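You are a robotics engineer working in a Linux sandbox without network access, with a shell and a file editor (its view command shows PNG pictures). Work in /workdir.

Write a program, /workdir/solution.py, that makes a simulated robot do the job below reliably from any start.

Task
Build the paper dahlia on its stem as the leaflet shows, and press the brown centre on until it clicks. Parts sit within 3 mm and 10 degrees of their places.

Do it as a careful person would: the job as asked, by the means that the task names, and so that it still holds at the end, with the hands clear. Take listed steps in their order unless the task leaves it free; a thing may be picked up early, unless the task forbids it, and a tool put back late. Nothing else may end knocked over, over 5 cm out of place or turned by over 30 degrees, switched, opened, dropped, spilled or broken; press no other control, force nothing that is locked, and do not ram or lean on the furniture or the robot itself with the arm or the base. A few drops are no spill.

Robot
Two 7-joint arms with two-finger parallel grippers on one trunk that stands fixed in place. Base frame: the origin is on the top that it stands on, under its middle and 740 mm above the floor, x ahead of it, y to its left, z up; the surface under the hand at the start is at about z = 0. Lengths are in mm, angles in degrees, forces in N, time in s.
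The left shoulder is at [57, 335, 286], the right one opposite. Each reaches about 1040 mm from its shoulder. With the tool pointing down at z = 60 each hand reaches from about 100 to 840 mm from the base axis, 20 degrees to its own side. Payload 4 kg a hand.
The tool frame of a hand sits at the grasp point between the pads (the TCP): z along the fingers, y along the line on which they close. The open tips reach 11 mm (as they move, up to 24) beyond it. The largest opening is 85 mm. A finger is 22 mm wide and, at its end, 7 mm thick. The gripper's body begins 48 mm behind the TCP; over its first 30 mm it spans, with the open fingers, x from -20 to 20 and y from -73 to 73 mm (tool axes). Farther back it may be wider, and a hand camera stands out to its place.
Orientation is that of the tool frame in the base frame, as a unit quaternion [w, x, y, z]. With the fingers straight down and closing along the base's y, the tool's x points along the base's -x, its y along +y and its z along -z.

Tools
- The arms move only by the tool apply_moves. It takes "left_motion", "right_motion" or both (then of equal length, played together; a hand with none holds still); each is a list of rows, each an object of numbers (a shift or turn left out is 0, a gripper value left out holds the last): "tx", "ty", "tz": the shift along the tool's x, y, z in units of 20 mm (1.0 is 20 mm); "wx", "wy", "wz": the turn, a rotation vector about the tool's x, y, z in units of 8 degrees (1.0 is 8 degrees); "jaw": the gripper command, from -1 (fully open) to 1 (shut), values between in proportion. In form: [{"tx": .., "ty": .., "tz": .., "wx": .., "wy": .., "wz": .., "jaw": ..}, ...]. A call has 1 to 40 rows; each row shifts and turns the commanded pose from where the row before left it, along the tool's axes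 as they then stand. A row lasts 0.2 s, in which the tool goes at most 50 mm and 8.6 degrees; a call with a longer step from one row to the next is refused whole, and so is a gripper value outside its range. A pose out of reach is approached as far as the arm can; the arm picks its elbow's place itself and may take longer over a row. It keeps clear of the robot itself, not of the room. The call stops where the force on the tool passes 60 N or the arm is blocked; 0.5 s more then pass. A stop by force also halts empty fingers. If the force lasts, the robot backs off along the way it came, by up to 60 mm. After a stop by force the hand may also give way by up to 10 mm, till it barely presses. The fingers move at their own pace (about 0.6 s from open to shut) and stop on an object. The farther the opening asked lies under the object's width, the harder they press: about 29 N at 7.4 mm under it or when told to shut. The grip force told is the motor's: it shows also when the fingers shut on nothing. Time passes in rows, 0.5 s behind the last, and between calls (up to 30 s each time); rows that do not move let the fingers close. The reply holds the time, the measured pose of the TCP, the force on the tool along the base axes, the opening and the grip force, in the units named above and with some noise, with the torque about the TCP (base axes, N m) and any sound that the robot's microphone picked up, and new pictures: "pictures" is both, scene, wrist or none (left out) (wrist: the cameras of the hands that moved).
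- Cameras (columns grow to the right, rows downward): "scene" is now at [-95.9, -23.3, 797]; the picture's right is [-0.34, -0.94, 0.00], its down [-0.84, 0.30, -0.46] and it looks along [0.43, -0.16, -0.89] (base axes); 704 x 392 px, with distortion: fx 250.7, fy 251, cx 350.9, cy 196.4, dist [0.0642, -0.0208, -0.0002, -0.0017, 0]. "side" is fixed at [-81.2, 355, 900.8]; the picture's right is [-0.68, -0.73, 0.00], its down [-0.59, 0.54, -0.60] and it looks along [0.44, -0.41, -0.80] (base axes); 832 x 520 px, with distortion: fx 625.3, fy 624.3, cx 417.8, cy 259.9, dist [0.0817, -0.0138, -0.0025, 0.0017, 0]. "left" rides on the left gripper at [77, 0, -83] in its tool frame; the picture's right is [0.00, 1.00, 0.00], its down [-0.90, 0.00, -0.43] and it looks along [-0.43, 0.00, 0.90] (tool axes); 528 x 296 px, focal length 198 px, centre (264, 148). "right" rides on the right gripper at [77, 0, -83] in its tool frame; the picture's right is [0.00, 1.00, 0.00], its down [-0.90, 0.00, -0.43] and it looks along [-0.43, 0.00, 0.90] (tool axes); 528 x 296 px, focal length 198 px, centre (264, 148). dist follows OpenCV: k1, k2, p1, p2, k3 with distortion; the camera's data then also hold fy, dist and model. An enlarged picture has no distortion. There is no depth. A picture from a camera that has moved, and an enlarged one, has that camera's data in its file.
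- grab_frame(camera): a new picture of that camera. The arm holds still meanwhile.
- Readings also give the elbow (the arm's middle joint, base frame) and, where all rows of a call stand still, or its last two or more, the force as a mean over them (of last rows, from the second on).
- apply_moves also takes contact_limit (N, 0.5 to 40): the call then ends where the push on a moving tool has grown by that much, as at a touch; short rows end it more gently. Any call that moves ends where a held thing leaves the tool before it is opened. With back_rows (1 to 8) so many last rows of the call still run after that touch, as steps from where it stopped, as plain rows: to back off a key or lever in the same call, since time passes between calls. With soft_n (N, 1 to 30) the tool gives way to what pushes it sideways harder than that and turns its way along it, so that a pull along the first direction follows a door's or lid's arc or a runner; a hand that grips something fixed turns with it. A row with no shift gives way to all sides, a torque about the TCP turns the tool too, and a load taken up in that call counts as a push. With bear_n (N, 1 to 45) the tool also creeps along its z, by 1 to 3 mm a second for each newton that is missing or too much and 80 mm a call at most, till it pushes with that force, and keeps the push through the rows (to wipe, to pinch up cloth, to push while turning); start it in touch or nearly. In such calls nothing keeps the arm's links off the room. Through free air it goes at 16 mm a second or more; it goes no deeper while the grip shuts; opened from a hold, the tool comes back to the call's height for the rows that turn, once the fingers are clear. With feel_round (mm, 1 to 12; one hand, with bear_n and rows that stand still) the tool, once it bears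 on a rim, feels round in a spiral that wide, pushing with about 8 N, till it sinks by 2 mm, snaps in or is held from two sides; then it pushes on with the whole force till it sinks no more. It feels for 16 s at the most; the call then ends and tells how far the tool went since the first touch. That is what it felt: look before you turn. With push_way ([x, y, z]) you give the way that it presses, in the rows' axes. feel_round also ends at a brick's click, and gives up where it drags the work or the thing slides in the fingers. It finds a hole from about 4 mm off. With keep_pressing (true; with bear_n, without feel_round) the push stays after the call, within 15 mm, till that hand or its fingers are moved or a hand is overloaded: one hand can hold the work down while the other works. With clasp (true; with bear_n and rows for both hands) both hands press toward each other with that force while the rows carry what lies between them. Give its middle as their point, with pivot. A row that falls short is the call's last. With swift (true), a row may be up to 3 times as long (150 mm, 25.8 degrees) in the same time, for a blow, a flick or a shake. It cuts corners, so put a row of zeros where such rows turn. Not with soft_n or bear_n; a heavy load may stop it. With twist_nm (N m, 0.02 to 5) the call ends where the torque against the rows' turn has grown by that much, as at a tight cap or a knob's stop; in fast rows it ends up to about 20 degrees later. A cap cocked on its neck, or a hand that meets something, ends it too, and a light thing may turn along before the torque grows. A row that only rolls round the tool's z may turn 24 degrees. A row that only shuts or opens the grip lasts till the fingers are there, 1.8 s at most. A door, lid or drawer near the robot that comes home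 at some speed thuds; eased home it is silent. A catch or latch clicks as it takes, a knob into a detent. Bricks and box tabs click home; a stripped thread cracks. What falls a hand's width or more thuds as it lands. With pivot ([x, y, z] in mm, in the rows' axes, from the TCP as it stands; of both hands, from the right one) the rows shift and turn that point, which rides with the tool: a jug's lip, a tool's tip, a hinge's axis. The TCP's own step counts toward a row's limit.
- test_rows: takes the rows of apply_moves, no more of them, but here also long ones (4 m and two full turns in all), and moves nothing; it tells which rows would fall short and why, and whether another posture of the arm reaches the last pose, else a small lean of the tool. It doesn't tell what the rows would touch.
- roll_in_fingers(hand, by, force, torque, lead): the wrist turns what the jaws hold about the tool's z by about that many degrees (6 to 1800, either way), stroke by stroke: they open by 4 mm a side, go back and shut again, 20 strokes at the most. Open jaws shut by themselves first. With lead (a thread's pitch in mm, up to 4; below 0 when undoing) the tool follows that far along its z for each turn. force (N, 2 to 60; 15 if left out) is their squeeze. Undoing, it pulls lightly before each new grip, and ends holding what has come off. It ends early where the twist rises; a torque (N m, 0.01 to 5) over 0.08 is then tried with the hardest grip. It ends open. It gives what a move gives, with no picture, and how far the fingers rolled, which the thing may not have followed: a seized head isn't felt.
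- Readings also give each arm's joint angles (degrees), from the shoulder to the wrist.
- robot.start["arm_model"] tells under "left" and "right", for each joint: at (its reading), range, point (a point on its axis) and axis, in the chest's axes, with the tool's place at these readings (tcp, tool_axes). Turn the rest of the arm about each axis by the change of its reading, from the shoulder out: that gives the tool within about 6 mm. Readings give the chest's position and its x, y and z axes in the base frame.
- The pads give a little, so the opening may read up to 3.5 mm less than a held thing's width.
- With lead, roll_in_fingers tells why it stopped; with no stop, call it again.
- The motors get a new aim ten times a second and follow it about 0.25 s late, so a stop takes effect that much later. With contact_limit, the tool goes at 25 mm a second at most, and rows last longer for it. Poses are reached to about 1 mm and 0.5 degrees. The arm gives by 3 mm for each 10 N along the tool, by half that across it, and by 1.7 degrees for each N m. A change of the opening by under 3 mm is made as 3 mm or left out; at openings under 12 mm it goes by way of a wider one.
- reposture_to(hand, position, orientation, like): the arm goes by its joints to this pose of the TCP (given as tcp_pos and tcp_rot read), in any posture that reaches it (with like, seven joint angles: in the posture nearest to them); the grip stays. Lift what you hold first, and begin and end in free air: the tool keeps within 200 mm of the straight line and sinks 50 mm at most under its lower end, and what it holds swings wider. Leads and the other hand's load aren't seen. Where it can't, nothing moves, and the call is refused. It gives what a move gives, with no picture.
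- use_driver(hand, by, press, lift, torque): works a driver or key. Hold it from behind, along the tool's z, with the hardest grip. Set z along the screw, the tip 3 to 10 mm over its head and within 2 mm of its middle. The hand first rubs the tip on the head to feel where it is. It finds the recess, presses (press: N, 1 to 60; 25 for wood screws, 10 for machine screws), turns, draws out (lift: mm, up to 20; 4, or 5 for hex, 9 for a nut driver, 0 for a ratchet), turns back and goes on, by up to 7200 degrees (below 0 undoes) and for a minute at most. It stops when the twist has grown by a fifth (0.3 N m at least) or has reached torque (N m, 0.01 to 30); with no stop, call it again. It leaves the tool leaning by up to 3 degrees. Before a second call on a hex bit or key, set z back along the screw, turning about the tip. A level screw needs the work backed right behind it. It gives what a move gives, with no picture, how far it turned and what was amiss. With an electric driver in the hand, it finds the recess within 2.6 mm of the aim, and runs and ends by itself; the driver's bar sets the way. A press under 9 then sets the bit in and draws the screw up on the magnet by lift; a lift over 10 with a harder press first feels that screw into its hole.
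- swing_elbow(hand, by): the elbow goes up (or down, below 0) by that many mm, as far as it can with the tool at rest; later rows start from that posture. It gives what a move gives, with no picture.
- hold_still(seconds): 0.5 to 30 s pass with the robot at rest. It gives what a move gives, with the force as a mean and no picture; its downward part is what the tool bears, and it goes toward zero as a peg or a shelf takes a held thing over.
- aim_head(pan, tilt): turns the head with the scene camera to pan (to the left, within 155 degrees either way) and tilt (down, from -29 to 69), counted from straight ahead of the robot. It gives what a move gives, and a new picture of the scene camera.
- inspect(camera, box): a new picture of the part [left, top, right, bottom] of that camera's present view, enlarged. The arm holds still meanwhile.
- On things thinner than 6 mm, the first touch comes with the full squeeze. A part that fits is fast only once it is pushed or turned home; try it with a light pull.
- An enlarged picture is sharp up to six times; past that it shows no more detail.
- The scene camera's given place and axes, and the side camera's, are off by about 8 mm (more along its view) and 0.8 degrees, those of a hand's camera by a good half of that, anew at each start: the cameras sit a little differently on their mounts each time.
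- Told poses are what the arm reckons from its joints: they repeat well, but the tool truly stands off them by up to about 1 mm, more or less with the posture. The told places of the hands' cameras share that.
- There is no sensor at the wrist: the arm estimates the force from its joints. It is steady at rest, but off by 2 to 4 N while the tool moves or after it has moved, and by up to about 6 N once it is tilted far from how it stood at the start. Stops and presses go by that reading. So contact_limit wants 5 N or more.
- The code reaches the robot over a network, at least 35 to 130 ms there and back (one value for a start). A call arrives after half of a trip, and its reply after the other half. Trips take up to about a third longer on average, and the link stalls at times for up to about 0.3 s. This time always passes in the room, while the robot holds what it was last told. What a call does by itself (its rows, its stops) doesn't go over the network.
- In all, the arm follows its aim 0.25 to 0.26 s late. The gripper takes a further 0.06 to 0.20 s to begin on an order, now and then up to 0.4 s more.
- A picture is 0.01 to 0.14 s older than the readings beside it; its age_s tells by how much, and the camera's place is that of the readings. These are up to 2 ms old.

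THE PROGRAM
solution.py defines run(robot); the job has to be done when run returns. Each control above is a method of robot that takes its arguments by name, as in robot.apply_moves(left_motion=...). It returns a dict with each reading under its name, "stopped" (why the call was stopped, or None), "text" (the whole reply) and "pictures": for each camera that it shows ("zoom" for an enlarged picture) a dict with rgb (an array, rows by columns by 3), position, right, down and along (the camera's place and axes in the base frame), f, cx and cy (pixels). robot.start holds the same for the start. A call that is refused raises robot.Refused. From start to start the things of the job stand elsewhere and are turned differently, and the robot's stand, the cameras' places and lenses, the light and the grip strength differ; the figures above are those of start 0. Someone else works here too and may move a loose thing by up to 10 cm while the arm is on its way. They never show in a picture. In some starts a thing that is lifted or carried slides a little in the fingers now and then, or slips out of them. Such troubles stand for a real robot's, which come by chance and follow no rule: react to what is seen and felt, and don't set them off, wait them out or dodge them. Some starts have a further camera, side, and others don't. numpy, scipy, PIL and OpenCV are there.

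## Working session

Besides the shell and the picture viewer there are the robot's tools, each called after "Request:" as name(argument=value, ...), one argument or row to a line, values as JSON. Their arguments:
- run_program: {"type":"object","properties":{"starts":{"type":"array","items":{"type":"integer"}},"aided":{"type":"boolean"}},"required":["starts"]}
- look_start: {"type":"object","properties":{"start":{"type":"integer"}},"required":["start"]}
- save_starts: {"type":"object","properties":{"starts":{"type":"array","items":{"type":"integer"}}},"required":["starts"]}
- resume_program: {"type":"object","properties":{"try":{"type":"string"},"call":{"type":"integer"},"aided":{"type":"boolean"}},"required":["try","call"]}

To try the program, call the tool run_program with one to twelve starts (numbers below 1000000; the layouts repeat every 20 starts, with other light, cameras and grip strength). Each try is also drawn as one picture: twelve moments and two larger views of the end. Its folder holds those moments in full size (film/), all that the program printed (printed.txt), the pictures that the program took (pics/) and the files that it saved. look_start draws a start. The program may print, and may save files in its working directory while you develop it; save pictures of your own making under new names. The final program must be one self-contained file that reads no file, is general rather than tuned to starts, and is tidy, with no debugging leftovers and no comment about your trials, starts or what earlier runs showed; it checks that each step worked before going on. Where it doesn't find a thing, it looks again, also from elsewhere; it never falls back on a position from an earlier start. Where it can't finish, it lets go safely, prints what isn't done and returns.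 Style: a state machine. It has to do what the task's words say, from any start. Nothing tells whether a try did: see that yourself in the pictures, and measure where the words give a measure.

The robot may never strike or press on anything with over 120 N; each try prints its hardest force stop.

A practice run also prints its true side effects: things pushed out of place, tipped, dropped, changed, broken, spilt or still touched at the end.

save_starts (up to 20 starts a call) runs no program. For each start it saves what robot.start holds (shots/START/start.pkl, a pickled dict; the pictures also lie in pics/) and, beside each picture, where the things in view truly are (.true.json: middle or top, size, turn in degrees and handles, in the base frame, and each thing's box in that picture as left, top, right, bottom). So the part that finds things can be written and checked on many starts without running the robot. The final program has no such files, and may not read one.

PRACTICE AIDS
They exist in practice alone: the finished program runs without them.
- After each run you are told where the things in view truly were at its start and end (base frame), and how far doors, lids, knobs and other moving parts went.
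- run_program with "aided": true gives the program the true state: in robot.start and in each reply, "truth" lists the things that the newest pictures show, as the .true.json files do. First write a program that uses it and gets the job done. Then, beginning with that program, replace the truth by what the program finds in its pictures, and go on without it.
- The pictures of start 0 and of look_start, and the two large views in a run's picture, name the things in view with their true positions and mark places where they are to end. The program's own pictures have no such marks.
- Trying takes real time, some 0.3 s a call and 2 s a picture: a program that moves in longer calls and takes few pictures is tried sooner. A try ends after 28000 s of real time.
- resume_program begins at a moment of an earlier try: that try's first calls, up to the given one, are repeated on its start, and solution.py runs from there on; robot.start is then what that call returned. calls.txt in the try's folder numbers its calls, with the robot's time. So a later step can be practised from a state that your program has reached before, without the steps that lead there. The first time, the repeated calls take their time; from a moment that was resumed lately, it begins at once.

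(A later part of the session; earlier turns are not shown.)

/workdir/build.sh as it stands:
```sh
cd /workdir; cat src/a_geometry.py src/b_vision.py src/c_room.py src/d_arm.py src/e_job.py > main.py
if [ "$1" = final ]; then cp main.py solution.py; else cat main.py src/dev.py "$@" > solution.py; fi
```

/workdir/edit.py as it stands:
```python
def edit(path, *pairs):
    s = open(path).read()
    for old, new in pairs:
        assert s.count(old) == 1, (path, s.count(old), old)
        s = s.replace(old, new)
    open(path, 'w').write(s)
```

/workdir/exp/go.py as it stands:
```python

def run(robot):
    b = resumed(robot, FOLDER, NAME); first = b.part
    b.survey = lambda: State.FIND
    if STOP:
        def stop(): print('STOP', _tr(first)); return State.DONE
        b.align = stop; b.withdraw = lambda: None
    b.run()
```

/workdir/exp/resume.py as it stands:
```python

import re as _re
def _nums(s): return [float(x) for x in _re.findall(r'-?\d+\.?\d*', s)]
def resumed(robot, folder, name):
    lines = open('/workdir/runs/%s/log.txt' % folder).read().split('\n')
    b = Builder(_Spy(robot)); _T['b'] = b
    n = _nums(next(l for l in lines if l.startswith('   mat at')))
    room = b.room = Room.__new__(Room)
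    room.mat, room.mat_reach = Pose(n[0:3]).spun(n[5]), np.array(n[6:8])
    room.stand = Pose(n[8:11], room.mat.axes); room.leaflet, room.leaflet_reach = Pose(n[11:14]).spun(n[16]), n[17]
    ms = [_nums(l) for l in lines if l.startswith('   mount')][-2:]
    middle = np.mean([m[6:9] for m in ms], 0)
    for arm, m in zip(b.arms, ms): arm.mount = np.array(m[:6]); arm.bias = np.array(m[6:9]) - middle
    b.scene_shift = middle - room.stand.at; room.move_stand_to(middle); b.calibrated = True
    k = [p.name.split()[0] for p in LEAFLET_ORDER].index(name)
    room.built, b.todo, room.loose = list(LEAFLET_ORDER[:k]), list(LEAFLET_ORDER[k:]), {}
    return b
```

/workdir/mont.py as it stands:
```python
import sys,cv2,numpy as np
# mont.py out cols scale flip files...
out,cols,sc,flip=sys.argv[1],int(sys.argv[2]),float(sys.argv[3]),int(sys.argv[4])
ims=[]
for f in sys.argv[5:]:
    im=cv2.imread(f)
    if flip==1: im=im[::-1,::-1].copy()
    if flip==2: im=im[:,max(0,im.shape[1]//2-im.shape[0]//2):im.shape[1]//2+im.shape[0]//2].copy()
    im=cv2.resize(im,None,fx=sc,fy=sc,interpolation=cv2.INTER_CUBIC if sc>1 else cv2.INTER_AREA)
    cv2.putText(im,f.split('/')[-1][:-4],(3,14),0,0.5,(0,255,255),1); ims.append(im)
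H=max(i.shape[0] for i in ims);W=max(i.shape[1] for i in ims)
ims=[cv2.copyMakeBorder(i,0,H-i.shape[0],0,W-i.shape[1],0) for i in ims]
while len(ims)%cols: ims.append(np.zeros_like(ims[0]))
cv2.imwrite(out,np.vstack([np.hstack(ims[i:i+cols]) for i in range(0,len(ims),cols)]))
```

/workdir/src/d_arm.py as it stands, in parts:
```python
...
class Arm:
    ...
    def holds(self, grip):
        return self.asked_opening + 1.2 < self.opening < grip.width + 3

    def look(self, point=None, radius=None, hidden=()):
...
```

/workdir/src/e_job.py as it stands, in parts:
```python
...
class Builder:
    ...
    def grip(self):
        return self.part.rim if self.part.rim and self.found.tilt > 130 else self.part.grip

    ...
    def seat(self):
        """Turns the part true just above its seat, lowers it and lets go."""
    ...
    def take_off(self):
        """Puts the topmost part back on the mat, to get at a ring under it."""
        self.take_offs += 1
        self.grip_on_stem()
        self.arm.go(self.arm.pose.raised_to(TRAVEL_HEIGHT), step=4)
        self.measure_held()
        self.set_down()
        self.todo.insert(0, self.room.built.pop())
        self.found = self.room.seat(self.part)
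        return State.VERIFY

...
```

```bash
cd /workdir && cut -c1-260 runs/032_start134/log.txt | head -70
```

```text
[find] brown centre #0 t=0 left
     #1 ELBOW right [93.1, -525.1, 658.0]
     #2 ELBOW right [94.1, -524.9, 656.8]
   joints [[18, 12, 58, 77, -10, 97, 149], [-77, 29, -88, 74, 30, 103, 106]]
[examine] brown centre #3 t=1064.5 left
   choose left at[ 69.1 194.8 230. ] lean[0. 0.] yaw 64.9 wind 150 slack 38  0.0s
     #5 ELBOW right [94.1, -525.0, 658.0]
     #6 ELBOW right [94.1, -525.0, 658.0]
     #7 ELBOW right [94.1, -525.0, 658.0]
     #9 ELBOW right [94.1, -525.0, 658.0]
     #10 ELBOW right [94.1, -525.0, 658.0]
   d001 0.87 at[ 73.3 207.   12.5] lean[88.5  0. ] yaw -1.8   TRUE c[74.0, 192.0, 12.0] yaw 0.0 tilt 90 z[-4.0, 29.0]
[grasp] brown centre #11 t=1074.8 left
   choose: none
[drag] brown centre #11 t=1074.8 left
     #12 ELBOW left [80.9, 540.1, 650.2]
     #12 ELBOW right [94.1, -525.0, 658.0]
     #12 t=1078.9 apply_moves stopped= heard=None [115.0, 237.0, 256.3] [-2.4, -1.5, -0.4] w 85.1 ["left hand out of reach, approached as far as the arm can: row 2 (row 2: the arm would meet the robot's body; short by 21.0 mm and 0.0 degrees)"]
brown centre, drag: the left arm fell short
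[unwind] brown centre #12 t=1078.9 left
     #13 ELBOW right [94.1, -525.0, 658.0]
[recover] brown centre #13 t=1085.1 left
[find] brown centre #13 t=1085.1 left
     #14 ELBOW right [94.1, -525.0, 658.0]
     #15 ELBOW right [94.1, -525.0, 658.0]
   joints [[-22, 9, 6, 76, -1, 95, 138], [-77, 29, -88, 74, 30, 103, 106]]
[examine] brown centre #16 t=1088.1 left
     test_rows: left hand would fall short: row 3, 4, 5, 6, 7, 8, 9, 10 (row 3: the arm would meet the robot's body; short by 15.0 mm and 1.0 degrees; another posture of the arm reaches the last pose)
     test_rows: right hand would fall short: row 8, 9, 10, 11 (row 8: the arm would meet the other arm; short by 0.0 mm and 29.0 degrees; another posture of the arm reaches the last pose)
   choose: none
[examine] brown centre #18 t=1088.1 right
   choose left at[314.9  25.3 274. ] lean[0. 0.] yaw 99.8 wind 150 slack 223  0.0s
     #20 ELBOW right [94.1, -525.0, 658.0]
     #21 ELBOW right [94.1, -525.0, 658.0]
     #23 ELBOW right [94.1, -525.0, 658.0]
     #24 ELBOW right [94.1, -525.0, 658.0]
   choose left at[314.9  25.3 274. ] lean[0. 0.] yaw 99.8 wind 150 slack 223  0.0s
     #27 ELBOW right [94.1, -525.0, 658.0]
     #28 ELBOW right [94.1, -525.0, 658.0]
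     #30 ELBOW right [94.1, -525.0, 658.0]
     #31 ELBOW right [94.1, -525.0, 658.0]
[examine] brown centre #32 t=1106.3 left
     #33 ELBOW right [94.1, -525.0, 658.0]
     #34 ELBOW right [94.1, -525.0, 658.0]
     test_rows: left hand would fall short: row 2, 3, 4, 5, 6, 7, 8, 9, 10 (row 2: the arm would meet the robot's body; short by 18.0 mm and 9.0 degrees; another posture of the arm reaches the last pose)
     #37 ELBOW right [94.1, -525.0, 658.0]
     test_rows: right hand would fall short: row 7, 8, 9, 10, 11, 12 (row 7: the arm would meet the other arm; short by 0.0 mm and 11.0 degrees; another posture of the arm reaches the last pose)
   choose: none
[examine] brown centre #38 t=1115.0 right
     #39 ELBOW right [93.0, -525.1, 657.9]
     #40 ELBOW right [94.0, -524.8, 658.1]
   choose left at[ 69.3 196.  230. ] lean[0. 0.] yaw 125.1 wind 210 slack 37  0.0s
     #43 ELBOW right [94.0, -524.8, 658.1]
     #44 ELBOW right [94.0, -524.8, 658.1]
     #46 ELBOW right [94.0, -524.8, 658.1]
     #47 ELBOW right [94.0, -524.8, 658.1]
   d002 0.88 at[ 73.7 207.7  10.7] lean[88.9 -0.4] yaw 1.5   TRUE c[74.0, 192.0, 12.0] yaw 0.0 tilt 90 z[-4.0, 29.0]
[grasp] brown centre #48 t=1130.4 left
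   choose: none
[drag] brown centre #48 t=1130.4 left
     #49 ELBOW right [92.8, -523.9, 657.9]
   choose right at[129.7 202.7  34.8] lean[0. 0.] yaw 30.0 wind 52 slack 178  0.1s
     #51 ELBOW right [93.1, -525.2, 658.0]
   feel [  2.5   1.8 -44.1] left 1.0 [ 48.5 201.2  35.7]
   feel [80.  0.  0.] left -1.2 [129.7 201.5  35.4]
[find] brown centre #56 t=1157.1 right
   joints [[97, -27, 90, 77, 28, 102, 109], [-74, 22, -74, 74, 22, 99, 114]]
[examine] brown centre #61 t=1164.7 right
   choose left at[116.6 172.9 230. ] lean[0. 0.] yaw 80.2 wind 150 slack 55  0.0s
   d003 0.73 at[129.3 180.8  11.1] lean[ 51.6 -70. ] yaw -53.8   TRUE c[118.0, 171.0, 12.0] yaw 126.0 tilt 90 z[-4.0, 28.0]
```

```bash
cd /workdir; sed -i 's/abs(e\[1\]) > 520 or e\[2\] < 200/abs(e[1]) > 560 or e[2] < 150/' src/dev.py; grep -v "ELBOW" runs/032_start134/log.txt | cut -c1-200 | tail -32; echo "FOLDER, NAME, STOP, MOST_SETBACKS = '019_start90', 'brown', 0, 8" > exp/p.py; sh build.sh exp/p.py exp/resume.py exp/go.py; grep -n -A6 "DROP brown" runs/019_start90/log.txt | cut -c1-200 | head
```

```text
[find] brown centre #56 t=1157.1 right
   joints [[97, -27, 90, 77, 28, 102, 109], [-74, 22, -74, 74, 22, 99, 114]]
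[examine] brown centre #61 t=1164.7 right
   choose left at[116.6 172.9 230. ] lean[0. 0.] yaw 80.2 wind 150 slack 55  0.0s
   d003 0.73 at[129.3 180.8  11.1] lean[ 51.6 -70. ] yaw -53.8   TRUE c[118.0, 171.0, 12.0] yaw 126.0 tilt 90 z[-4.0, 28.0]
[grasp] brown centre #68 t=1174.4 left
   choose right at[107.6 170.4  29.1] lean[ -4.5 -18.5] yaw 38.8 wind 56 slack 191 skew 75 0.1s
   d004 0.99 at[129.6 179.   12.7] lean[ 53.5 -72.6] yaw -54.1   TRUE c[118.0, 171.0, 12.0] yaw 126.0 tilt 90 z[-4.0, 28.0]
   feel [ 12.9  -1.8 -34.7] left 0.5 [104.1 168.2  37.2]
     #82 t=1198.2 apply_moves stopped=stopped in row 4 (right hand): touch heard=None [107.1, 168.0, 30.3] [-1.9, -0.7, 2.3] w 36.0 []
   feel [ 2.8 -0.3 -7.5] left 0.6 [107.1 168.   30.3]
   closed asked 15.4 width 23.6 force 29.2
[lift] brown centre #85 t=1201.2 right
   d005 0.95 at[129.4 178.3 212.6] lean[ 53.7 -73. ] yaw -54.3 | rel at[ 19.3  -0.2 -24.3] lean[  0.1 -75.1] yaw -105.3 w 23.6  TRUE c[118.0, 171.0, 212.0] yaw 127.0 tilt 90 z[196.0, 228.0]
[set_down] brown centre #90 t=1205.7 right
   choose right at[270.6 252.9  42.4] lean[18.9 51.8] yaw -20.0 wind 68 slack 46  0.3s
   feel [  0.4   0.2 -45.2] left 1.7 [269.8 253.2  43.1]
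[find] brown centre #96 t=1221.7 right
   joints [[98, -32, 83, 77, 32, 104, 103], [-162, -18, -111, 74, -16, 99, 157]]
[examine] brown centre #99 t=1227.2 right
   choose right at[260.3 265.  230. ] lean[0. 0.] yaw -78.7 wind 150 slack 42  0.0s
   d006 1.00 at[261.7 255.4   7.2] lean[0.2 0.2] yaw 3.0   TRUE c[261.0, 257.0, 23.0] yaw 28.0 tilt 0 z[9.0, 36.0]
[grasp] brown centre #107 t=1238.3 right
   choose right at[261.8 255.3  45.1] lean[0.2 0.2] yaw -72.0 wind 143 slack 96 skew 0 0.1s
   d007 0.99 at[261.5 255.8   9. ] lean[0.3 0. ] yaw 2.5   TRUE c[261.0, 257.0, 23.0] yaw 28.0 tilt 0 z[9.0, 36.0]
   feel [  0.1  -0.1 -37.1] left -1.3 [261.4 255.6  53.5]
   feel [-0.  0. -8.] left -0.1 [261.4 255.   46.5]
   closed asked 14.8 width 23.6 force 28.9
[lift] brown centre #121 t=1256.9 right
   d008 0.94 at[259.4 255.5 192.4] lean[0.2 0.1] yaw 3.1 | rel at[  0.1  -0.9 -37.2] lean[-0.1 -0.1] yaw 75.3 w 23.6  TRUE c[259.0, 257.0, 206.0] yaw 27.0 tilt 0 z[192.0, 219.0]
STOP  TRUE c[259.0, 257.0, 206.0] yaw 27.0 tilt 0 z[192.0, 219.0]
The dahlia is built and its centre has clicked on.
224:DROP brown centre at [ 13.2  55.7 222.1] from stem
225-brown centre, align: the left arm was stopped: dropped
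226-[recover] brown centre #593 t=769.9 left
227-[find] brown centre #595 t=772.6 left
228-[examine] brown centre #598 t=777.9 left
229-   choose right at[ 265.1 -125.2  284. ] lean[0. 0.] yaw -104.8 wind 150 slack 174  0.0s
230-   d076 0.45 at[253.6 -86.6 161.4] lean[66.8 47.2] yaw 75.9   TRUE c[282.0, -67.0, 141.0] yaw -89.0 tilt 3 z[127.0, 155.0]
```

Request:
resume_program(
  try="019_start90",
  call=595,
  aided=true,
)

```text
start 90: the program ran to its end; ended at 1122 s after 272 calls; force stops 0; side effects: none; picture: runs/033_start90/film.png
truly, at the start (base frame, mm): calyx middle [192.0, -276.0, 14.0], turned -7.0 degrees; largest petal ring middle [365.0, 52.0, 16.0], turned -90.0 degrees; large petal ring middle [372.0, -337.0, 20.0], turned -90.0 degrees; medium petal ring middle [251.0, 230.0, 24.0], turned 2.0 degrees; small petal ring middle [220.0, 25.0, 25.0], turned -90.0 degrees; stamen ring middle [252.0, -436.0, 21.0], turned 94.0 degrees; flower centre middle [356.0, 242.0, 23.0], turned -4.0 degrees; dahlia leaflet middle [584.0, -143.0, 133.0], turned -88.0 degrees; dahlia project board middle [310.0, -125.0, 5.0], turned -90.0 degrees; dahlia stem stand middle [265.0, -125.0, 86.0], turned -90.0 degrees
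truly, at the end (base frame, mm): calyx middle [266.0, -126.0, 99.0], turned -94.0 degrees; largest petal ring middle [267.0, -127.0, 110.0], turned -41.0 degrees; large petal ring middle [267.0, -126.0, 125.0], turned 4.0 degrees; medium petal ring middle [265.0, -126.0, 139.0], turned 12.0 degrees; small petal ring middle [265.0, -126.0, 150.0], turned -46.0 degrees; stamen ring middle [221.0, 72.0, 21.0], turned -48.0 degrees; flower centre middle [371.0, 19.0, 23.0], turned -33.0 degrees
brown centre, lift: it is not in the fingers as it should be
brown centre, align: it is not in the fingers as it should be
brown centre, align: it is not in the fingers as it should be
brown centre, align: it is not in the fingers as it should be
Not done: small petal ring, stamen ring, brown centre
```

```bash
cd /workdir && grep -v test_rows runs/033_start90/log.txt | cut -c1-200 | head -80
```

```text
[find] brown centre #0 t=0 left
   joints [[-43, 10, -21, 76, 4, 95, 133], [7, 10, 43, 77, -7, 96, 145]]
[examine] brown centre #3 t=777.8 left
   choose right at[ 265.1 -125.2  274. ] lean[0. 0.] yaw -104.8 wind 150 slack 167  0.0s
   choose right at[281.8 -70.4 242.2] lean[0. 0.] yaw -140.4 wind 190 slack 185  0.0s
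   d001 0.90 at[281.7 -66.7 128.1] lean[ 0.6 -2.5] yaw 7.3   TRUE c[282.0, -67.0, 141.0] yaw -89.0 tilt 3 z[127.0, 155.0]
[grasp] brown centre #17 t=793.8 right
   choose right at[280.1 -67.1 165.9] lean[ 0.6 -2.5] yaw -97.7 wind 149 slack 135 skew 0 0.1s
   d002 0.92 at[281.7 -67.  127.3] lean[ 0.5 -2.4] yaw 6.8   TRUE c[282.0, -67.0, 141.0] yaw -89.0 tilt 3 z[127.0, 155.0]
   feel [  1.5   0.1 -37.2] left -1.9 [279.7 -67.5 171.2]
   feel [ 0.3  0.1 -8. ] left 0.4 [280.3 -67.3 165.1]
     #37 t=816.5 apply_moves stopped= heard=thud [280.4, -67.7, 164.2] [-1.4, 1.2, 0.3] w 16.8 []
   closed asked 15.4 width 16.8 force 0.0
[lift] brown centre #37 t=816.5 right
   d003 0.53 at[282.2 -68.2 181.4] lean[-4.  -1.9] yaw 6.7 | rel at[  1.   -0.2 -39. ] lean[-0.1 -4.6] yaw 104.0 w 16.8  TRUE c[370.0, 123.0, 21.0] yaw -28.0 tilt 90 z[4.0, 38.0]
   d004 0.51 at[278.9 -69.3 179.8] lean[-4.6  3.6] yaw 5.7 | rel at[  2.6  -3.3 -40.4] lean[-5.5 -5.9] yaw 103.0 w 16.8  TRUE c[370.0, 123.0, 21.0] yaw -28.0 tilt 90 z[4.0, 38.0]
   d005 0.56 at[259.5 -51.9 223.6] lean[ 88.2 117. ] yaw 95.7 | rel at[-12.9 -22.8   3.9] lean[-124.3   80.7] yaw -174.1 w 16.8  TRUE c[370.0, 123.0, 21.0] yaw -28.0 tilt 90 z[4.0, 38.0]
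   d006 0.52 at[258.8 -50.1 227.9] lean[ 80.5 123.4] yaw 103.8 | rel at[-14.7 -23.6   8.2] lean[-130.4   72.3] yaw -165.7 w 16.8  TRUE c[370.0, 123.0, 21.0] yaw -28.0 tilt 90 z[4.0, 38.0]
   d007 0.56 at[258.2 -63.1 225.7] lean[ 11.7 148.6] yaw 166.1 | rel at[ -1.8 -22.7   6.2] lean[-151.5   -3.5] yaw -99.7 w 16.8  TRUE c[370.0, 123.0, 21.0] yaw -28.0 tilt 90 z[4.0, 38.0]
brown centre, lift: it is not in the fingers as it should be
[recover] brown centre #44 t=822.3 right
[align] brown centre #44 t=822.3 right
   d008 0.57 at[ 260.9 -123.1  178.8] lean[1.1 3. ] yaw 49.1 | rel at[ -3.8  -2.4 -32.4] lean[-1.8  2.5] yaw 104.3 w 16.8  TRUE c[370.0, 123.0, 21.0] yaw -28.0 tilt 90 z[4.0, 38.0]
   d009 0.60 at[ 259.  -114.6  177. ] lean[16.6 10. ] yaw 48.8 | rel at[-11.9   0.9 -34.3] lean[ 1.3 19.3] yaw 104.0 w 16.8  TRUE c[370.0, 123.0, 21.0] yaw -28.0 tilt 90 z[4.0, 38.0]
   d010 0.54 at[244.6 -83.  192. ] lean[ 2.6 35.9] yaw 10.4 | rel at[-46.    7.1 -19.3] lean[-28.   22.6] yaw 65.5 w 16.8  TRUE c[370.0, 123.0, 21.0] yaw -28.0 tilt 90 z[4.0, 38.0]
   d011 0.46 at[247.1 -80.8 192.2] lean[ 6.4 28.4] yaw 6.6 | rel at[-46.4  10.5 -19.1] lean[-19.6  21.3] yaw 61.8 w 16.8  TRUE c[370.0, 123.0, 21.0] yaw -28.0 tilt 90 z[4.0, 38.0]
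   d012 0.46 at[250.  -93.4 190.8] lean[-15.8  24.9] yaw 5.4 | rel at[-34.5   5.6 -20.4] lean[-29.4   1.1] yaw 60.5 w 16.8  TRUE c[370.0, 123.0, 21.0] yaw -28.0 tilt 90 z[4.0, 38.0]
brown centre, align: it is not in the fingers as it should be
[recover] brown centre #54 t=831.4 right
[align] brown centre #56 t=833.2 right
   d013 0.43 at[ 265.3 -125.9  174.7] lean[-3.1 -4.1] yaw 49.6 | rel at[  1.   -0.3 -36. ] lean[ 1.1 -4.9] yaw 104.4 w 16.8  TRUE c[370.0, 123.0, 21.0] yaw -28.0 tilt 90 z[4.0, 38.0]
   d014 0.58 at[ 266.4 -127.   174. ] lean[-19.4 -11.9] yaw 48.5 | rel at[  2.6  -0.  -36.7] lean[ -1.9 -22.6] yaw 103.4 w 16.8  TRUE c[370.0, 123.0, 21.0] yaw -28.0 tilt 90 z[4.0, 38.0]
   d015 0.54 at[264.  -86.6 184.3] lean[-16.8 -61.9] yaw -128.3 | rel at[-31.7  21.5 -26.5] lean[ 40.6 -49.3] yaw -73.4 w 16.8  TRUE c[370.0, 123.0, 21.0] yaw -28.0 tilt 90 z[4.0, 38.0]
   d016 0.49 at[264.5 -85.6 185.2] lean[-14.1 -61.8] yaw -127.4 | rel at[-32.3  22.4 -25.7] lean[ 42.  -47.1] yaw -72.4 w 16.8  TRUE c[370.0, 123.0, 21.0] yaw -28.0 tilt 90 z[4.0, 38.0]
   d017 0.43 at[267.  -90.  186.8] lean[-17.8 -67.3] yaw -128.3 | rel at[-27.2  22.  -24. ] lean[ 44.5 -53.2] yaw -73.3 w 16.8  TRUE c[370.0, 123.0, 21.0] yaw -28.0 tilt 90 z[4.0, 38.0]
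brown centre, align: it is not in the fingers as it should be
[recover] brown centre #67 t=841.6 right
[align] brown centre #69 t=843.5 right
   d018 0.46 at[ 265.2 -125.1  175.7] lean[ 0.8 -3.7] yaw 48.8 | rel at[  0.3  -0.1 -34.9] lean[ 3.3 -1.6] yaw 104.0 w 16.8  TRUE c[370.0, 123.0, 21.0] yaw -28.0 tilt 90 z[4.0, 38.0]
   d019 0.56 at[ 258.9 -113.2  177.7] lean[17.2 10.8] yaw 49.0 | rel at[-13.    1.6 -32.9] lean[ 0.8 20.2] yaw 104.1 w 16.8  TRUE c[370.0, 123.0, 21.0] yaw -28.0 tilt 90 z[4.0, 38.0]
   d020 0.55 at[264.6 -85.9 185.8] lean[-16.5 -63.3] yaw -110.3 | rel at[-32.1  21.8 -25. ] lean[ 42.3 -49.7] yaw -55.1 w 16.8  TRUE c[370.0, 123.0, 21.0] yaw -28.0 tilt 90 z[4.0, 38.0]
   d021 0.49 at[265.1 -84.2 188.1] lean[-11.9 -64.6] yaw -107.0 | rel at[-33.2  23.3 -22.6] lean[ 46.1 -46.7] yaw -51.8 w 16.8  TRUE c[370.0, 123.0, 21.0] yaw -28.0 tilt 90 z[4.0, 38.0]
   d022 0.39 at[262.6 -83.4 186.9] lean[ -4.6 -48.5] yaw -118.3 | rel at[-35.3  21.7 -23.9] lean[ 37.  -31.6] yaw -63.1 w 16.8  TRUE c[370.0, 123.0, 21.0] yaw -28.0 tilt 90 z[4.0, 38.0]
brown centre, align: it is not in the fingers as it should be
[recover] brown centre #77 t=849.4 right
[set_down] brown centre #79 t=851.2 right
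   choose right at[221.7  20.3  45.6] lean[0.1 0. ] yaw -80.0 wind 145 slack 145  0.3s
   feel [  0.5  -0.1 -46.2] left 0.2 [221.4  20.6  44.8]
[find] brown centre #85 t=864.6 right
   joints [[-43, 10, -21, 76, 4, 95, 133], [11, 10, 47, 77, -8, 96, 145]]
[examine] brown centre #88 t=869.1 right
   choose right at[380.4 125.  230. ] lean[0. 0.] yaw -95.1 wind 150 slack 107  0.0s
   d023 0.98 at[375.3 135.4  20.2] lean[ 79.5 -41.9] yaw -20.2   TRUE c[370.0, 123.0, 21.0] yaw -28.0 tilt 90 z[4.0, 38.0]
[grasp] brown centre #96 t=880.6 right
   choose right at[360.1 106.6  32.9] lean[ 39.7 -20.9] yaw -117.8 wind 169 slack 70 skew 45 0.0s
   d024 0.99 at[375.5 135.   20.3] lean[ 79.6 -41.9] yaw -19.3   TRUE c[370.0, 123.0, 21.0] yaw -28.0 tilt 90 z[4.0, 38.0]
   feel [ 11.9  23.1 -26.2] left 0.4 [357.3 101.   38.9]
   feel [ 2.6  5.  -5.7] left -0.4 [360.1 106.2  33. ]
     #112 t=902.9 apply_moves stopped=stopped in row 1 (right hand): the held thing left the tool heard=None [359.6, 105.8, 33.7] [-2.1, 2.9, 1.6] w 24.2 []
   closed asked 15.4 width 24.2 force 19.7
[lift] brown centre #113 t=903.8 right
   d025 0.80 at[374.1 136.2 216.2] lean[ 79.8 -40.4] yaw -17.3 | rel at[-14.2  -1.2 -33.2] lean[-1.  44.7] yaw 100.0 w 24.2  TRUE c[368.0, 124.0, 217.0] yaw -26.0 tilt 90 z[200.0, 234.0]
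[set_down] brown centre #118 t=908.4 right
   choose right at[370.5  80.6  46.1] lean[-34.2  -6. ] yaw -80.0 wind 144 slack 70  0.5s
     #121 t=919.7 apply_moves stopped=stopped in row 24 (right hand): touch heard=None [371.2, 80.8, 46.4] [-1.1, 0.6, 2.3] w 24.2 []
   feel [ -0.2  -0.3 -46. ] left 1.3 [371.2  80.8  46.4]
[find] brown centre #124 t=924.3 right
   joints [[-43, 10, -21, 76, 4, 95, 133], [6, 10, 41, 77, -6, 95, 144]]
[examine] brown centre #127 t=929.6 right
   choose right at[378.7  73.3 230. ] lean[0. 0.] yaw -98.2 wind 150 slack 146  0.0s
   d026 1.00 at[371.   74.8   7.8] lean[0.1 0.1] yaw -6.7   TRUE c[372.0, 74.0, 23.0] yaw -40.0 tilt 0 z[9.0, 36.0]
[grasp] brown centre #135 t=940.2 right
   choose left at[371.1  74.7  45.6] lean[0.1 0.1] yaw 113.3 wind 153 slack 162 skew 0 0.1s
   d027 0.97 at[372.4  74.3   8.3] lean[-0.3 -0.2] yaw -7.4   TRUE c[372.0, 74.0, 23.0] yaw -40.0 tilt 0 z[9.0, 36.0]
   feel [  0.3  -0.2 -36.7] left 1.0 [372.5  74.3  55.1]
   feel [ 0. -0. -8.] left 0.2 [372.   75.3  46.3]
   closed asked 14.8 width 23.8 force 19.9
[lift] brown centre #154 t=967.0 left
   d028 0.98 at[371.3  74.9 191.2] lean[-0.4  0. ] yaw -8.5 | rel at[ -0.8  -0.  -38.5] lean[0.2 0.3] yaw -122.3 w 23.8  TRUE c[371.0, 75.0, 205.0] yaw -40.0 tilt 0 z[192.0, 219.0]
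[align] brown centre #159 t=971.4 left
```

```bash
cd /workdir; grep -v test_rows runs/033_start90/log.txt | cut -c1-170 | tail -n +80 | grep -v "feel\|choose\|#.*apply_moves" | head -80; grep -h "closed asked" runs/021*/log.txt | awk '{print int($3/5)*5, $5, $7}' | sort -n | awk '{k=$1; if(!(k in a)||$3<a[k])a[k]=$3; if(!(k in w)||$2<w[k])w[k]=$2; if($2>W[k])W[k]=$2; n[k]++} END{for(k in a)print k,n[k],"minforce",a[k],"w",w[k],W[k]}'
```

```text
[align] brown centre #159 t=971.4 left
   d029 0.94 at[ 266.5 -125.9  174.8] lean[-0.2  0.4] yaw -89.4 | rel at[ -0.1  -0.8 -38.4] lean[0.4 0.7] yaw -123.6 w 23.8  TRUE c[265.0, -126.0, 189.0] yaw -119.0 tilt 
   d030 0.93 at[ 266.1 -126.   173.6] lean[-0.2 -0. ] yaw -88.7 | rel at[  0.   -0.9 -38.6] lean[0.3 0.7] yaw -123.4 w 23.8  TRUE c[265.0, -126.0, 188.0] yaw -119.0 tilt 
[thread] brown centre #167 t=978.9 left
[seat] brown centre #168 t=981.3 left
   d031 0.95 at[ 266.3 -126.2  157.7] lean[-0.2 -0.2] yaw -88.9 | rel at[ -0.   -0.8 -38.4] lean[0.2 0.5] yaw -123.6 w 23.8  TRUE c[265.0, -126.0, 172.0] yaw -119.0 tilt 
[verify] brown centre #173 t=986.6 left
   d032 0.94 at[ 265.8 -126.3  155. ] lean[-0.2  0.2] yaw -89.6   TRUE c[265.0, -126.0, 170.0] yaw -118.0 tilt 0 z[156.0, 183.0]
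   d033 0.48 at[ 265.9 -125.2  145.4] lean[-1.2 -1.6] yaw -90.5   TRUE c[265.0, -126.0, 156.0] yaw -107.0 tilt 0 z[144.0, 168.0]
   d034 0.79 at[ 265.4 -126.2  143.8] lean[1.1 0.9] yaw -70.8   TRUE c[265.0, -126.0, 156.0] yaw -107.0 tilt 0 z[144.0, 168.0]
   d035 0.31 at[ 265.3 -125.2  134.8] lean[-1.6 -2.1] yaw -91.4   TRUE c[265.0, -126.0, 150.0] yaw -47.0 tilt 0 z[134.0, 166.0]
   d036 0.97 at[ 265.4 -126.5  133. ] lean[-0.8  0.3] yaw -46.7   TRUE c[265.0, -126.0, 150.0] yaw -47.0 tilt 0 z[134.0, 166.0]
   d037 0.32 at[ 268.2 -125.7  123.4] lean[-2.7 -0.2] yaw -91.8   TRUE c[265.0, -126.0, 139.0] yaw 12.0 tilt 0 z[124.0, 153.0]
   d038 0.98 at[ 265.2 -126.7  123.8] lean[-0.5  0.2] yaw -47.9   TRUE c[265.0, -126.0, 139.0] yaw 12.0 tilt 0 z[124.0, 153.0]
   d039 0.27 at[ 265.6 -126.1  112.1] lean[-0.8  1.1] yaw -92.6   TRUE c[267.0, -125.0, 125.0] yaw 4.0 tilt 0 z[114.0, 136.0]
   d040 0.97 at[ 265.4 -126.7  113.5] lean[-0.6  0.1] yaw -47.2   TRUE c[267.0, -125.0, 125.0] yaw 4.0 tilt 0 z[114.0, 136.0]
   d041 0.95 at[ 265.8 -126.2  103.3] lean[-0.2  0.2] yaw -92.7   TRUE c[267.0, -127.0, 110.0] yaw -41.0 tilt 0 z[104.0, 117.0]
   d042 0.95 at[ 265.8 -126.2  103.3] lean[-0.2  0.2] yaw -41.3   TRUE c[267.0, -127.0, 110.0] yaw -41.0 tilt 0 z[104.0, 117.0]
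[take_off] brown centre #179 t=991.4 left
   closed asked 14.8 width 23.8 force 20.1
   d043 0.96 at[ 266.7 -126.7  192.5] lean[0.4 1. ] yaw -88.4 | rel at[  0.8  -0.7 -37.6] lean[0.5 0.4] yaw -122.7 w 23.8  TRUE c[266.0, -127.0, 207.0] yaw -119.0 tilt 1 
[set_down] brown centre #200 t=1016.6 left
[verify] stamen ring #206 t=1030.9 left
   d044 0.91 at[ 265.7 -126.3  143.3] lean[-0.   0.2] yaw -71.1   TRUE c[265.0, -126.0, 156.0] yaw -107.0 tilt 0 z[144.0, 168.0]
[regrip] stamen ring #210 t=1036.1 left
   closed asked 42.4 width 46.0 force 7.3
[thread] stamen ring #230 t=1061.9 left
[seat] stamen ring #231 t=1063.0 left
   d045 0.89 at[ 265.9 -126.4  149.1] lean[-0.1  0.6] yaw -70.9 | rel at[  0.1  -0.7 -35.1] lean[0.1 0.7] yaw -108.1 w 46.0  TRUE c[265.0, -126.0, 160.0] yaw -107.0 tilt 
   d046 0.91 at[ 265.8 -126.8  148.8] lean[-0.3  0.5] yaw -54.0 | rel at[ -0.3  -0.8 -35. ] lean[0.1 0.6] yaw -108.1 w 46.0  TRUE c[265.0, -126.0, 160.0] yaw -90.0 tilt 0
[verify] stamen ring #239 t=1071.6 left
   d047 0.90 at[ 265.6 -126.5  143.7] lean[-0.2  0.2] yaw -54.3   TRUE c[265.0, -126.0, 156.0] yaw -91.0 tilt 0 z[144.0, 168.0]
   d048 0.28 at[ 264.9 -124.8  134. ] lean[-0.3  0.9] yaw -90.0   TRUE c[265.0, -126.0, 150.0] yaw -47.0 tilt 0 z[134.0, 166.0]
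   d049 0.97 at[ 265.5 -126.6  133.4] lean[-0.8  0.2] yaw -46.9   TRUE c[265.0, -126.0, 150.0] yaw -47.0 tilt 0 z[134.0, 166.0]
   d050 0.41 at[ 266.3 -123.   124.1] lean[1.  2.7] yaw -89.6   TRUE c[265.0, -126.0, 139.0] yaw 12.0 tilt 0 z[124.0, 153.0]
   d051 1.00 at[ 265.3 -126.8  123.8] lean[-0.4  0.1] yaw -47.9   TRUE c[265.0, -126.0, 139.0] yaw 12.0 tilt 0 z[124.0, 153.0]
   d052 0.42 at[ 266.6 -123.8  113.7] lean[ 1.9 -0.5] yaw -91.1   TRUE c[267.0, -126.0, 125.0] yaw 4.0 tilt 0 z[114.0, 136.0]
   d053 0.94 at[ 265.4 -126.8  113.6] lean[-0.5  0.2] yaw -47.2   TRUE c[267.0, -126.0, 125.0] yaw 4.0 tilt 0 z[114.0, 136.0]
   d054 0.95 at[ 265.8 -126.3  103.4] lean[-0.1  0.2] yaw -92.7   TRUE c[267.0, -127.0, 110.0] yaw -41.0 tilt 0 z[104.0, 117.0]
   d055 0.95 at[ 265.8 -126.3  103.4] lean[-0.1  0.2] yaw -41.3   TRUE c[267.0, -127.0, 110.0] yaw -41.0 tilt 0 z[104.0, 117.0]
[take_off] stamen ring #245 t=1076.5 left
   closed asked 43.6 width 46.0 force 3.4
   d056 0.93 at[ 265.2 -126.9  193.2] lean[1.5 1.4] yaw -54.7 | rel at[  0.4  -0.4 -35.1] lean[1.9 0.9] yaw -72.3 w 46.0  TRUE c[265.0, -126.0, 205.0] yaw -91.0 tilt 2 z[
[set_down] stamen ring #265 t=1103.4 left
[recover] small petal ring #271 t=1117.8 left
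Not done: small petal ring, stamen ring, brown centre
```

```bash
cd /workdir && ls runs/033_start90/*.jpg | head -4; python3 mont.py pics/m.png 2 1.0 0 runs/033_start90/d002*.jpg runs/033_start90/d003*.jpg
```

```text
runs/033_start90/d001_examine_brown.jpg
runs/033_start90/d002_grasp_brown.jpg
runs/033_start90/d003_lift_brown.jpg
runs/033_start90/d004_lift_brown.jpg
```

View /workdir/pics/m.png

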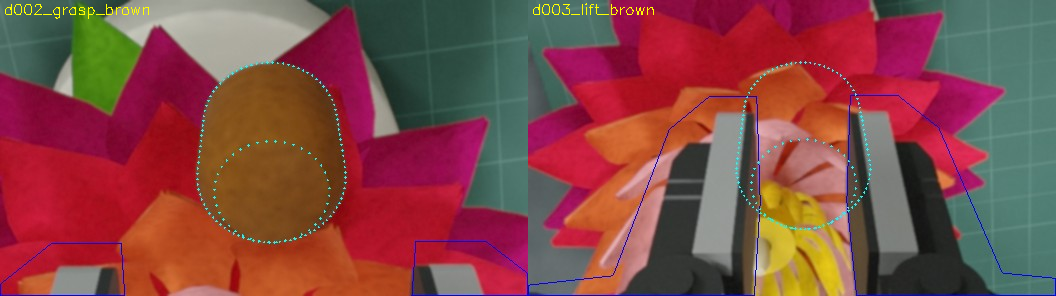

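```bash
cd /workdir && python3 - <<'EOF'
from edit import edit
edit('src/d_arm.py',
 ("""        return self.asked_opening + 1.2 < self.opening < grip.width + 3
""", """        return max(self.asked_opening + 1.2, grip.width - 6) < self.opening < grip.width + 3
"""))
edit('src/e_job.py',
 ("""        self.todo.insert(0, self.room.built.pop())
        self.found = self.room.seat(self.part)
""", """        self.todo.insert(0, self.room.built.pop())
        self.found, self.setbacks = self.room.seat(self.part), 0
"""))
EOF
grep -h "closed asked" runs/0[12]*/log.txt | awk '{k=int($5/3)*3; if(!(k in a)||$7<a[k])a[k]=$7; n[k]++} END{for(k in a)print "w>=",k,n[k],"minforce",a[k]}' | sort -k2 -n; grep -c "has moved" runs/*/log.txt | grep -v ":0"; ls runs/021_start109; cat runs/021_start109/printed.txt; ls runs/*/log.txt | wc -l
```

```text
w>= 18 5 minforce 23.1
w>= 48 1 minforce 9.0
w>= 60 2 minforce 8.5
w>= 66 1 minforce 7.7
w>= 75 2 minforce 19.9
runs/018_start75/log.txt:1
runs/018_start76/log.txt:1
runs/019_start80/log.txt:1
runs/019_start82/log.txt:1
runs/020_start100/log.txt:1
runs/021_start105/log.txt:1
runs/021_start108/log.txt:1
runs/021_start117/log.txt:1
runs/022_start130/log.txt:1
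calls.txt
d001_examine_calyx.jpg
d001_examine_calyx.pkl
d002_grasp_calyx.jpg
d002_grasp_calyx.pkl
d003_lift_calyx.jpg
d003_lift_calyx.pkl
d004_align_calyx.jpg
d004_align_calyx.pkl
d005_align_calyx.jpg
d005_align_calyx.pkl
d006_seat_calyx.jpg
d006_seat_calyx.pkl
d007_verify_calyx.jpg
d007_verify_calyx.pkl
d008_examine_largest.jpg
d008_examine_largest.pkl
d009_grasp_largest.jpg
d009_grasp_largest.pkl
d010_lift_largest.jpg
d010_lift_largest.pkl
d011_align_largest.jpg
d011_align_largest.pkl
d012_align_largest.jpg
d012_align_largest.pkl
d013_seat_largest.jpg
d013_seat_largest.pkl
d014_verify_largest.jpg
d014_verify_largest.pkl
d015_examine_large.jpg
d015_examine_large.pkl
d016_grasp_large.jpg
d016_grasp_large.pkl
d017_lift_large.jpg
d017_lift_large.pkl
d018_align_large.jpg
d018_align_large.pkl
d019_align_large.jpg
d019_align_large.pkl
d020_seat_large.jpg
d020_seat_large.pkl
d021_verify_large.jpg
d021_verify_large.pkl
d022_verify_largest.jpg
d022_verify_largest.pkl
d023_verify_largest.jpg
d023_verify_largest.pkl
d024_examine_medium.jpg
d024_examine_medium.pkl
d025_grasp_medium.jpg
d025_grasp_medium.pkl
d026_lift_medium.jpg
d026_lift_medium.pkl
d027_align_medium.jpg
d027_align_medium.pkl
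d028_align_medium.jpg
d028_align_medium.pkl
d029_seat_medium.jpg
d029_seat_medium.pkl
d030_verify_medium.jpg
d030_verify_medium.pkl
d031_verify_large.jpg
d031_verify_large.pkl
d032_verify_large.jpg
d032_verify_large.pkl
d033_verify_largest.jpg
d033_verify_largest.pkl
d034_verify_largest.jpg
d034_verify_largest.pkl
d035_examine_small.jpg
d035_examine_small.pkl
d036_grasp_small.jpg
d036_grasp_small.pkl
d037_lift_small.jpg
d037_lift_small.pkl
d038_align_small.jpg
d038_align_small.pkl
d039_seat_small.jpg
d039_seat_small.pkl
d040_seat_small.jpg
d040_seat_small.pkl
d041_verify_small.jpg
d041_verify_small.pkl
d042_verify_medium.jpg
d042_verify_medium.pkl
d043_verify_medium.jpg
d043_verify_medium.pkl
d044_verify_large.jpg
d044_verify_large.pkl
d045_verify_large.jpg
d045_verify_large.pkl
d046_verify_largest.jpg
d046_verify_largest.pkl
d047_verify_largest.jpg
d047_verify_largest.pkl
d048_examine_stamen.jpg
d048_examine_stamen.pkl
d049_grasp_stamen.jpg
d049_grasp_stamen.pkl
d050_lift_stamen.jpg
d050_lift_stamen.pkl
d051_examine_stamen.jpg
d051_examine_stamen.pkl
d052_grasp_stamen.jpg
d052_grasp_stamen.pkl
d053_lift_stamen.jpg
d053_lift_stamen.pkl
d054_align_stamen.jpg
d054_align_stamen.pkl
d055_align_stamen.jpg
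d055_align_stamen.pkl
d056_seat_stamen.jpg
d056_seat_stamen.pkl
d057_verify_stamen.jpg
d057_verify_stamen.pkl
d058_verify_small.jpg
d058_verify_small.pkl
d059_verify_small.jpg
d059_verify_small.pkl
d060_verify_medium.jpg
d060_verify_medium.pkl
d061_verify_medium.jpg
d061_verify_medium.pkl
d062_verify_large.jpg
d062_verify_large.pkl
d063_verify_large.jpg
d063_verify_large.pkl
d064_verify_largest.jpg
d064_verify_largest.pkl
d065_verify_largest.jpg
d065_verify_largest.pkl
d066_examine_brown.jpg
d066_examine_brown.pkl
d067_grasp_brown.jpg
d067_grasp_brown.pkl
d068_lift_brown.jpg
d068_lift_brown.pkl
d069_align_brown.jpg
d069_align_brown.pkl
d070_align_brown.jpg
d070_align_brown.pkl
d071_seat_brown.jpg
d071_seat_brown.pkl
d072_verify_brown.jpg
d072_verify_brown.pkl
d073_verify_stamen.jpg
d073_verify_stamen.pkl
d074_verify_stamen.jpg
d074_verify_stamen.pkl
d075_verify_small.jpg
d075_verify_small.pkl
d076_verify_small.jpg
d076_verify_small.pkl
d077_verify_medium.jpg
d077_verify_medium.pkl
d078_verify_medium.jpg
d078_verify_medium.pkl
d079_verify_large.jpg
d079_verify_large.pkl
d080_verify_large.jpg
d080_verify_large.pkl
d081_verify_largest.jpg
d081_verify_largest.pkl
d082_verify_largest.jpg
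d082_verify_largest.pkl
d083_verify_brown.jpg
d083_verify_brown.pkl
film
film.png
log.txt
pics
printed.txt
solution.py
The dahlia is built and its centre has clicked on.
57
```

```bash
cd /workdir && grep -h "has moved" runs/*/log.txt | sort | uniq -c; grep -h "width" runs/021_start109/log.txt | head -5; df -h /workdir | tail -1
```

```text
      4 large petal ring, grasp: it has moved
      2 largest petal ring, grasp: it has moved
      1 small petal ring, grasp: it has moved
      2 stamen ring, grasp: it has moved
/dev/vda        252G  5.4G   76G   7% /
```

```bash
cd /workdir && cat > exp/p.py <<'EOF'
SEED, PDROP, RMAX = 3, 0.45, 1.1
NDROP = dict(calyx=1, largest=1, large=1, medium=1, small=1, stamen=1, brown=1)
EOF
sh build.sh exp/p.py exp/drop2.py; cat drops.sh; cat chkend.py | head -30
```

```text
for d in "$@"; do echo "== $d"; awk '/^DROP/{if(n)print ""; printf "%s  => ", $0; n=1; next} n==1&&/TRUE/{sub(/.*TRUE/,""); print; n=0} /^\[(drag|set_down|regrip|take_off)\]/{printf "%s", $1} /^[a-zA-Z]/&&!/dropped$/{print "    " substr($0,1,90)}' $d/log.txt | uniq -c | sed 's/^ *1 //' ; done
"""usage: paste of the 'truly, at the end' lines on stdin"""
```

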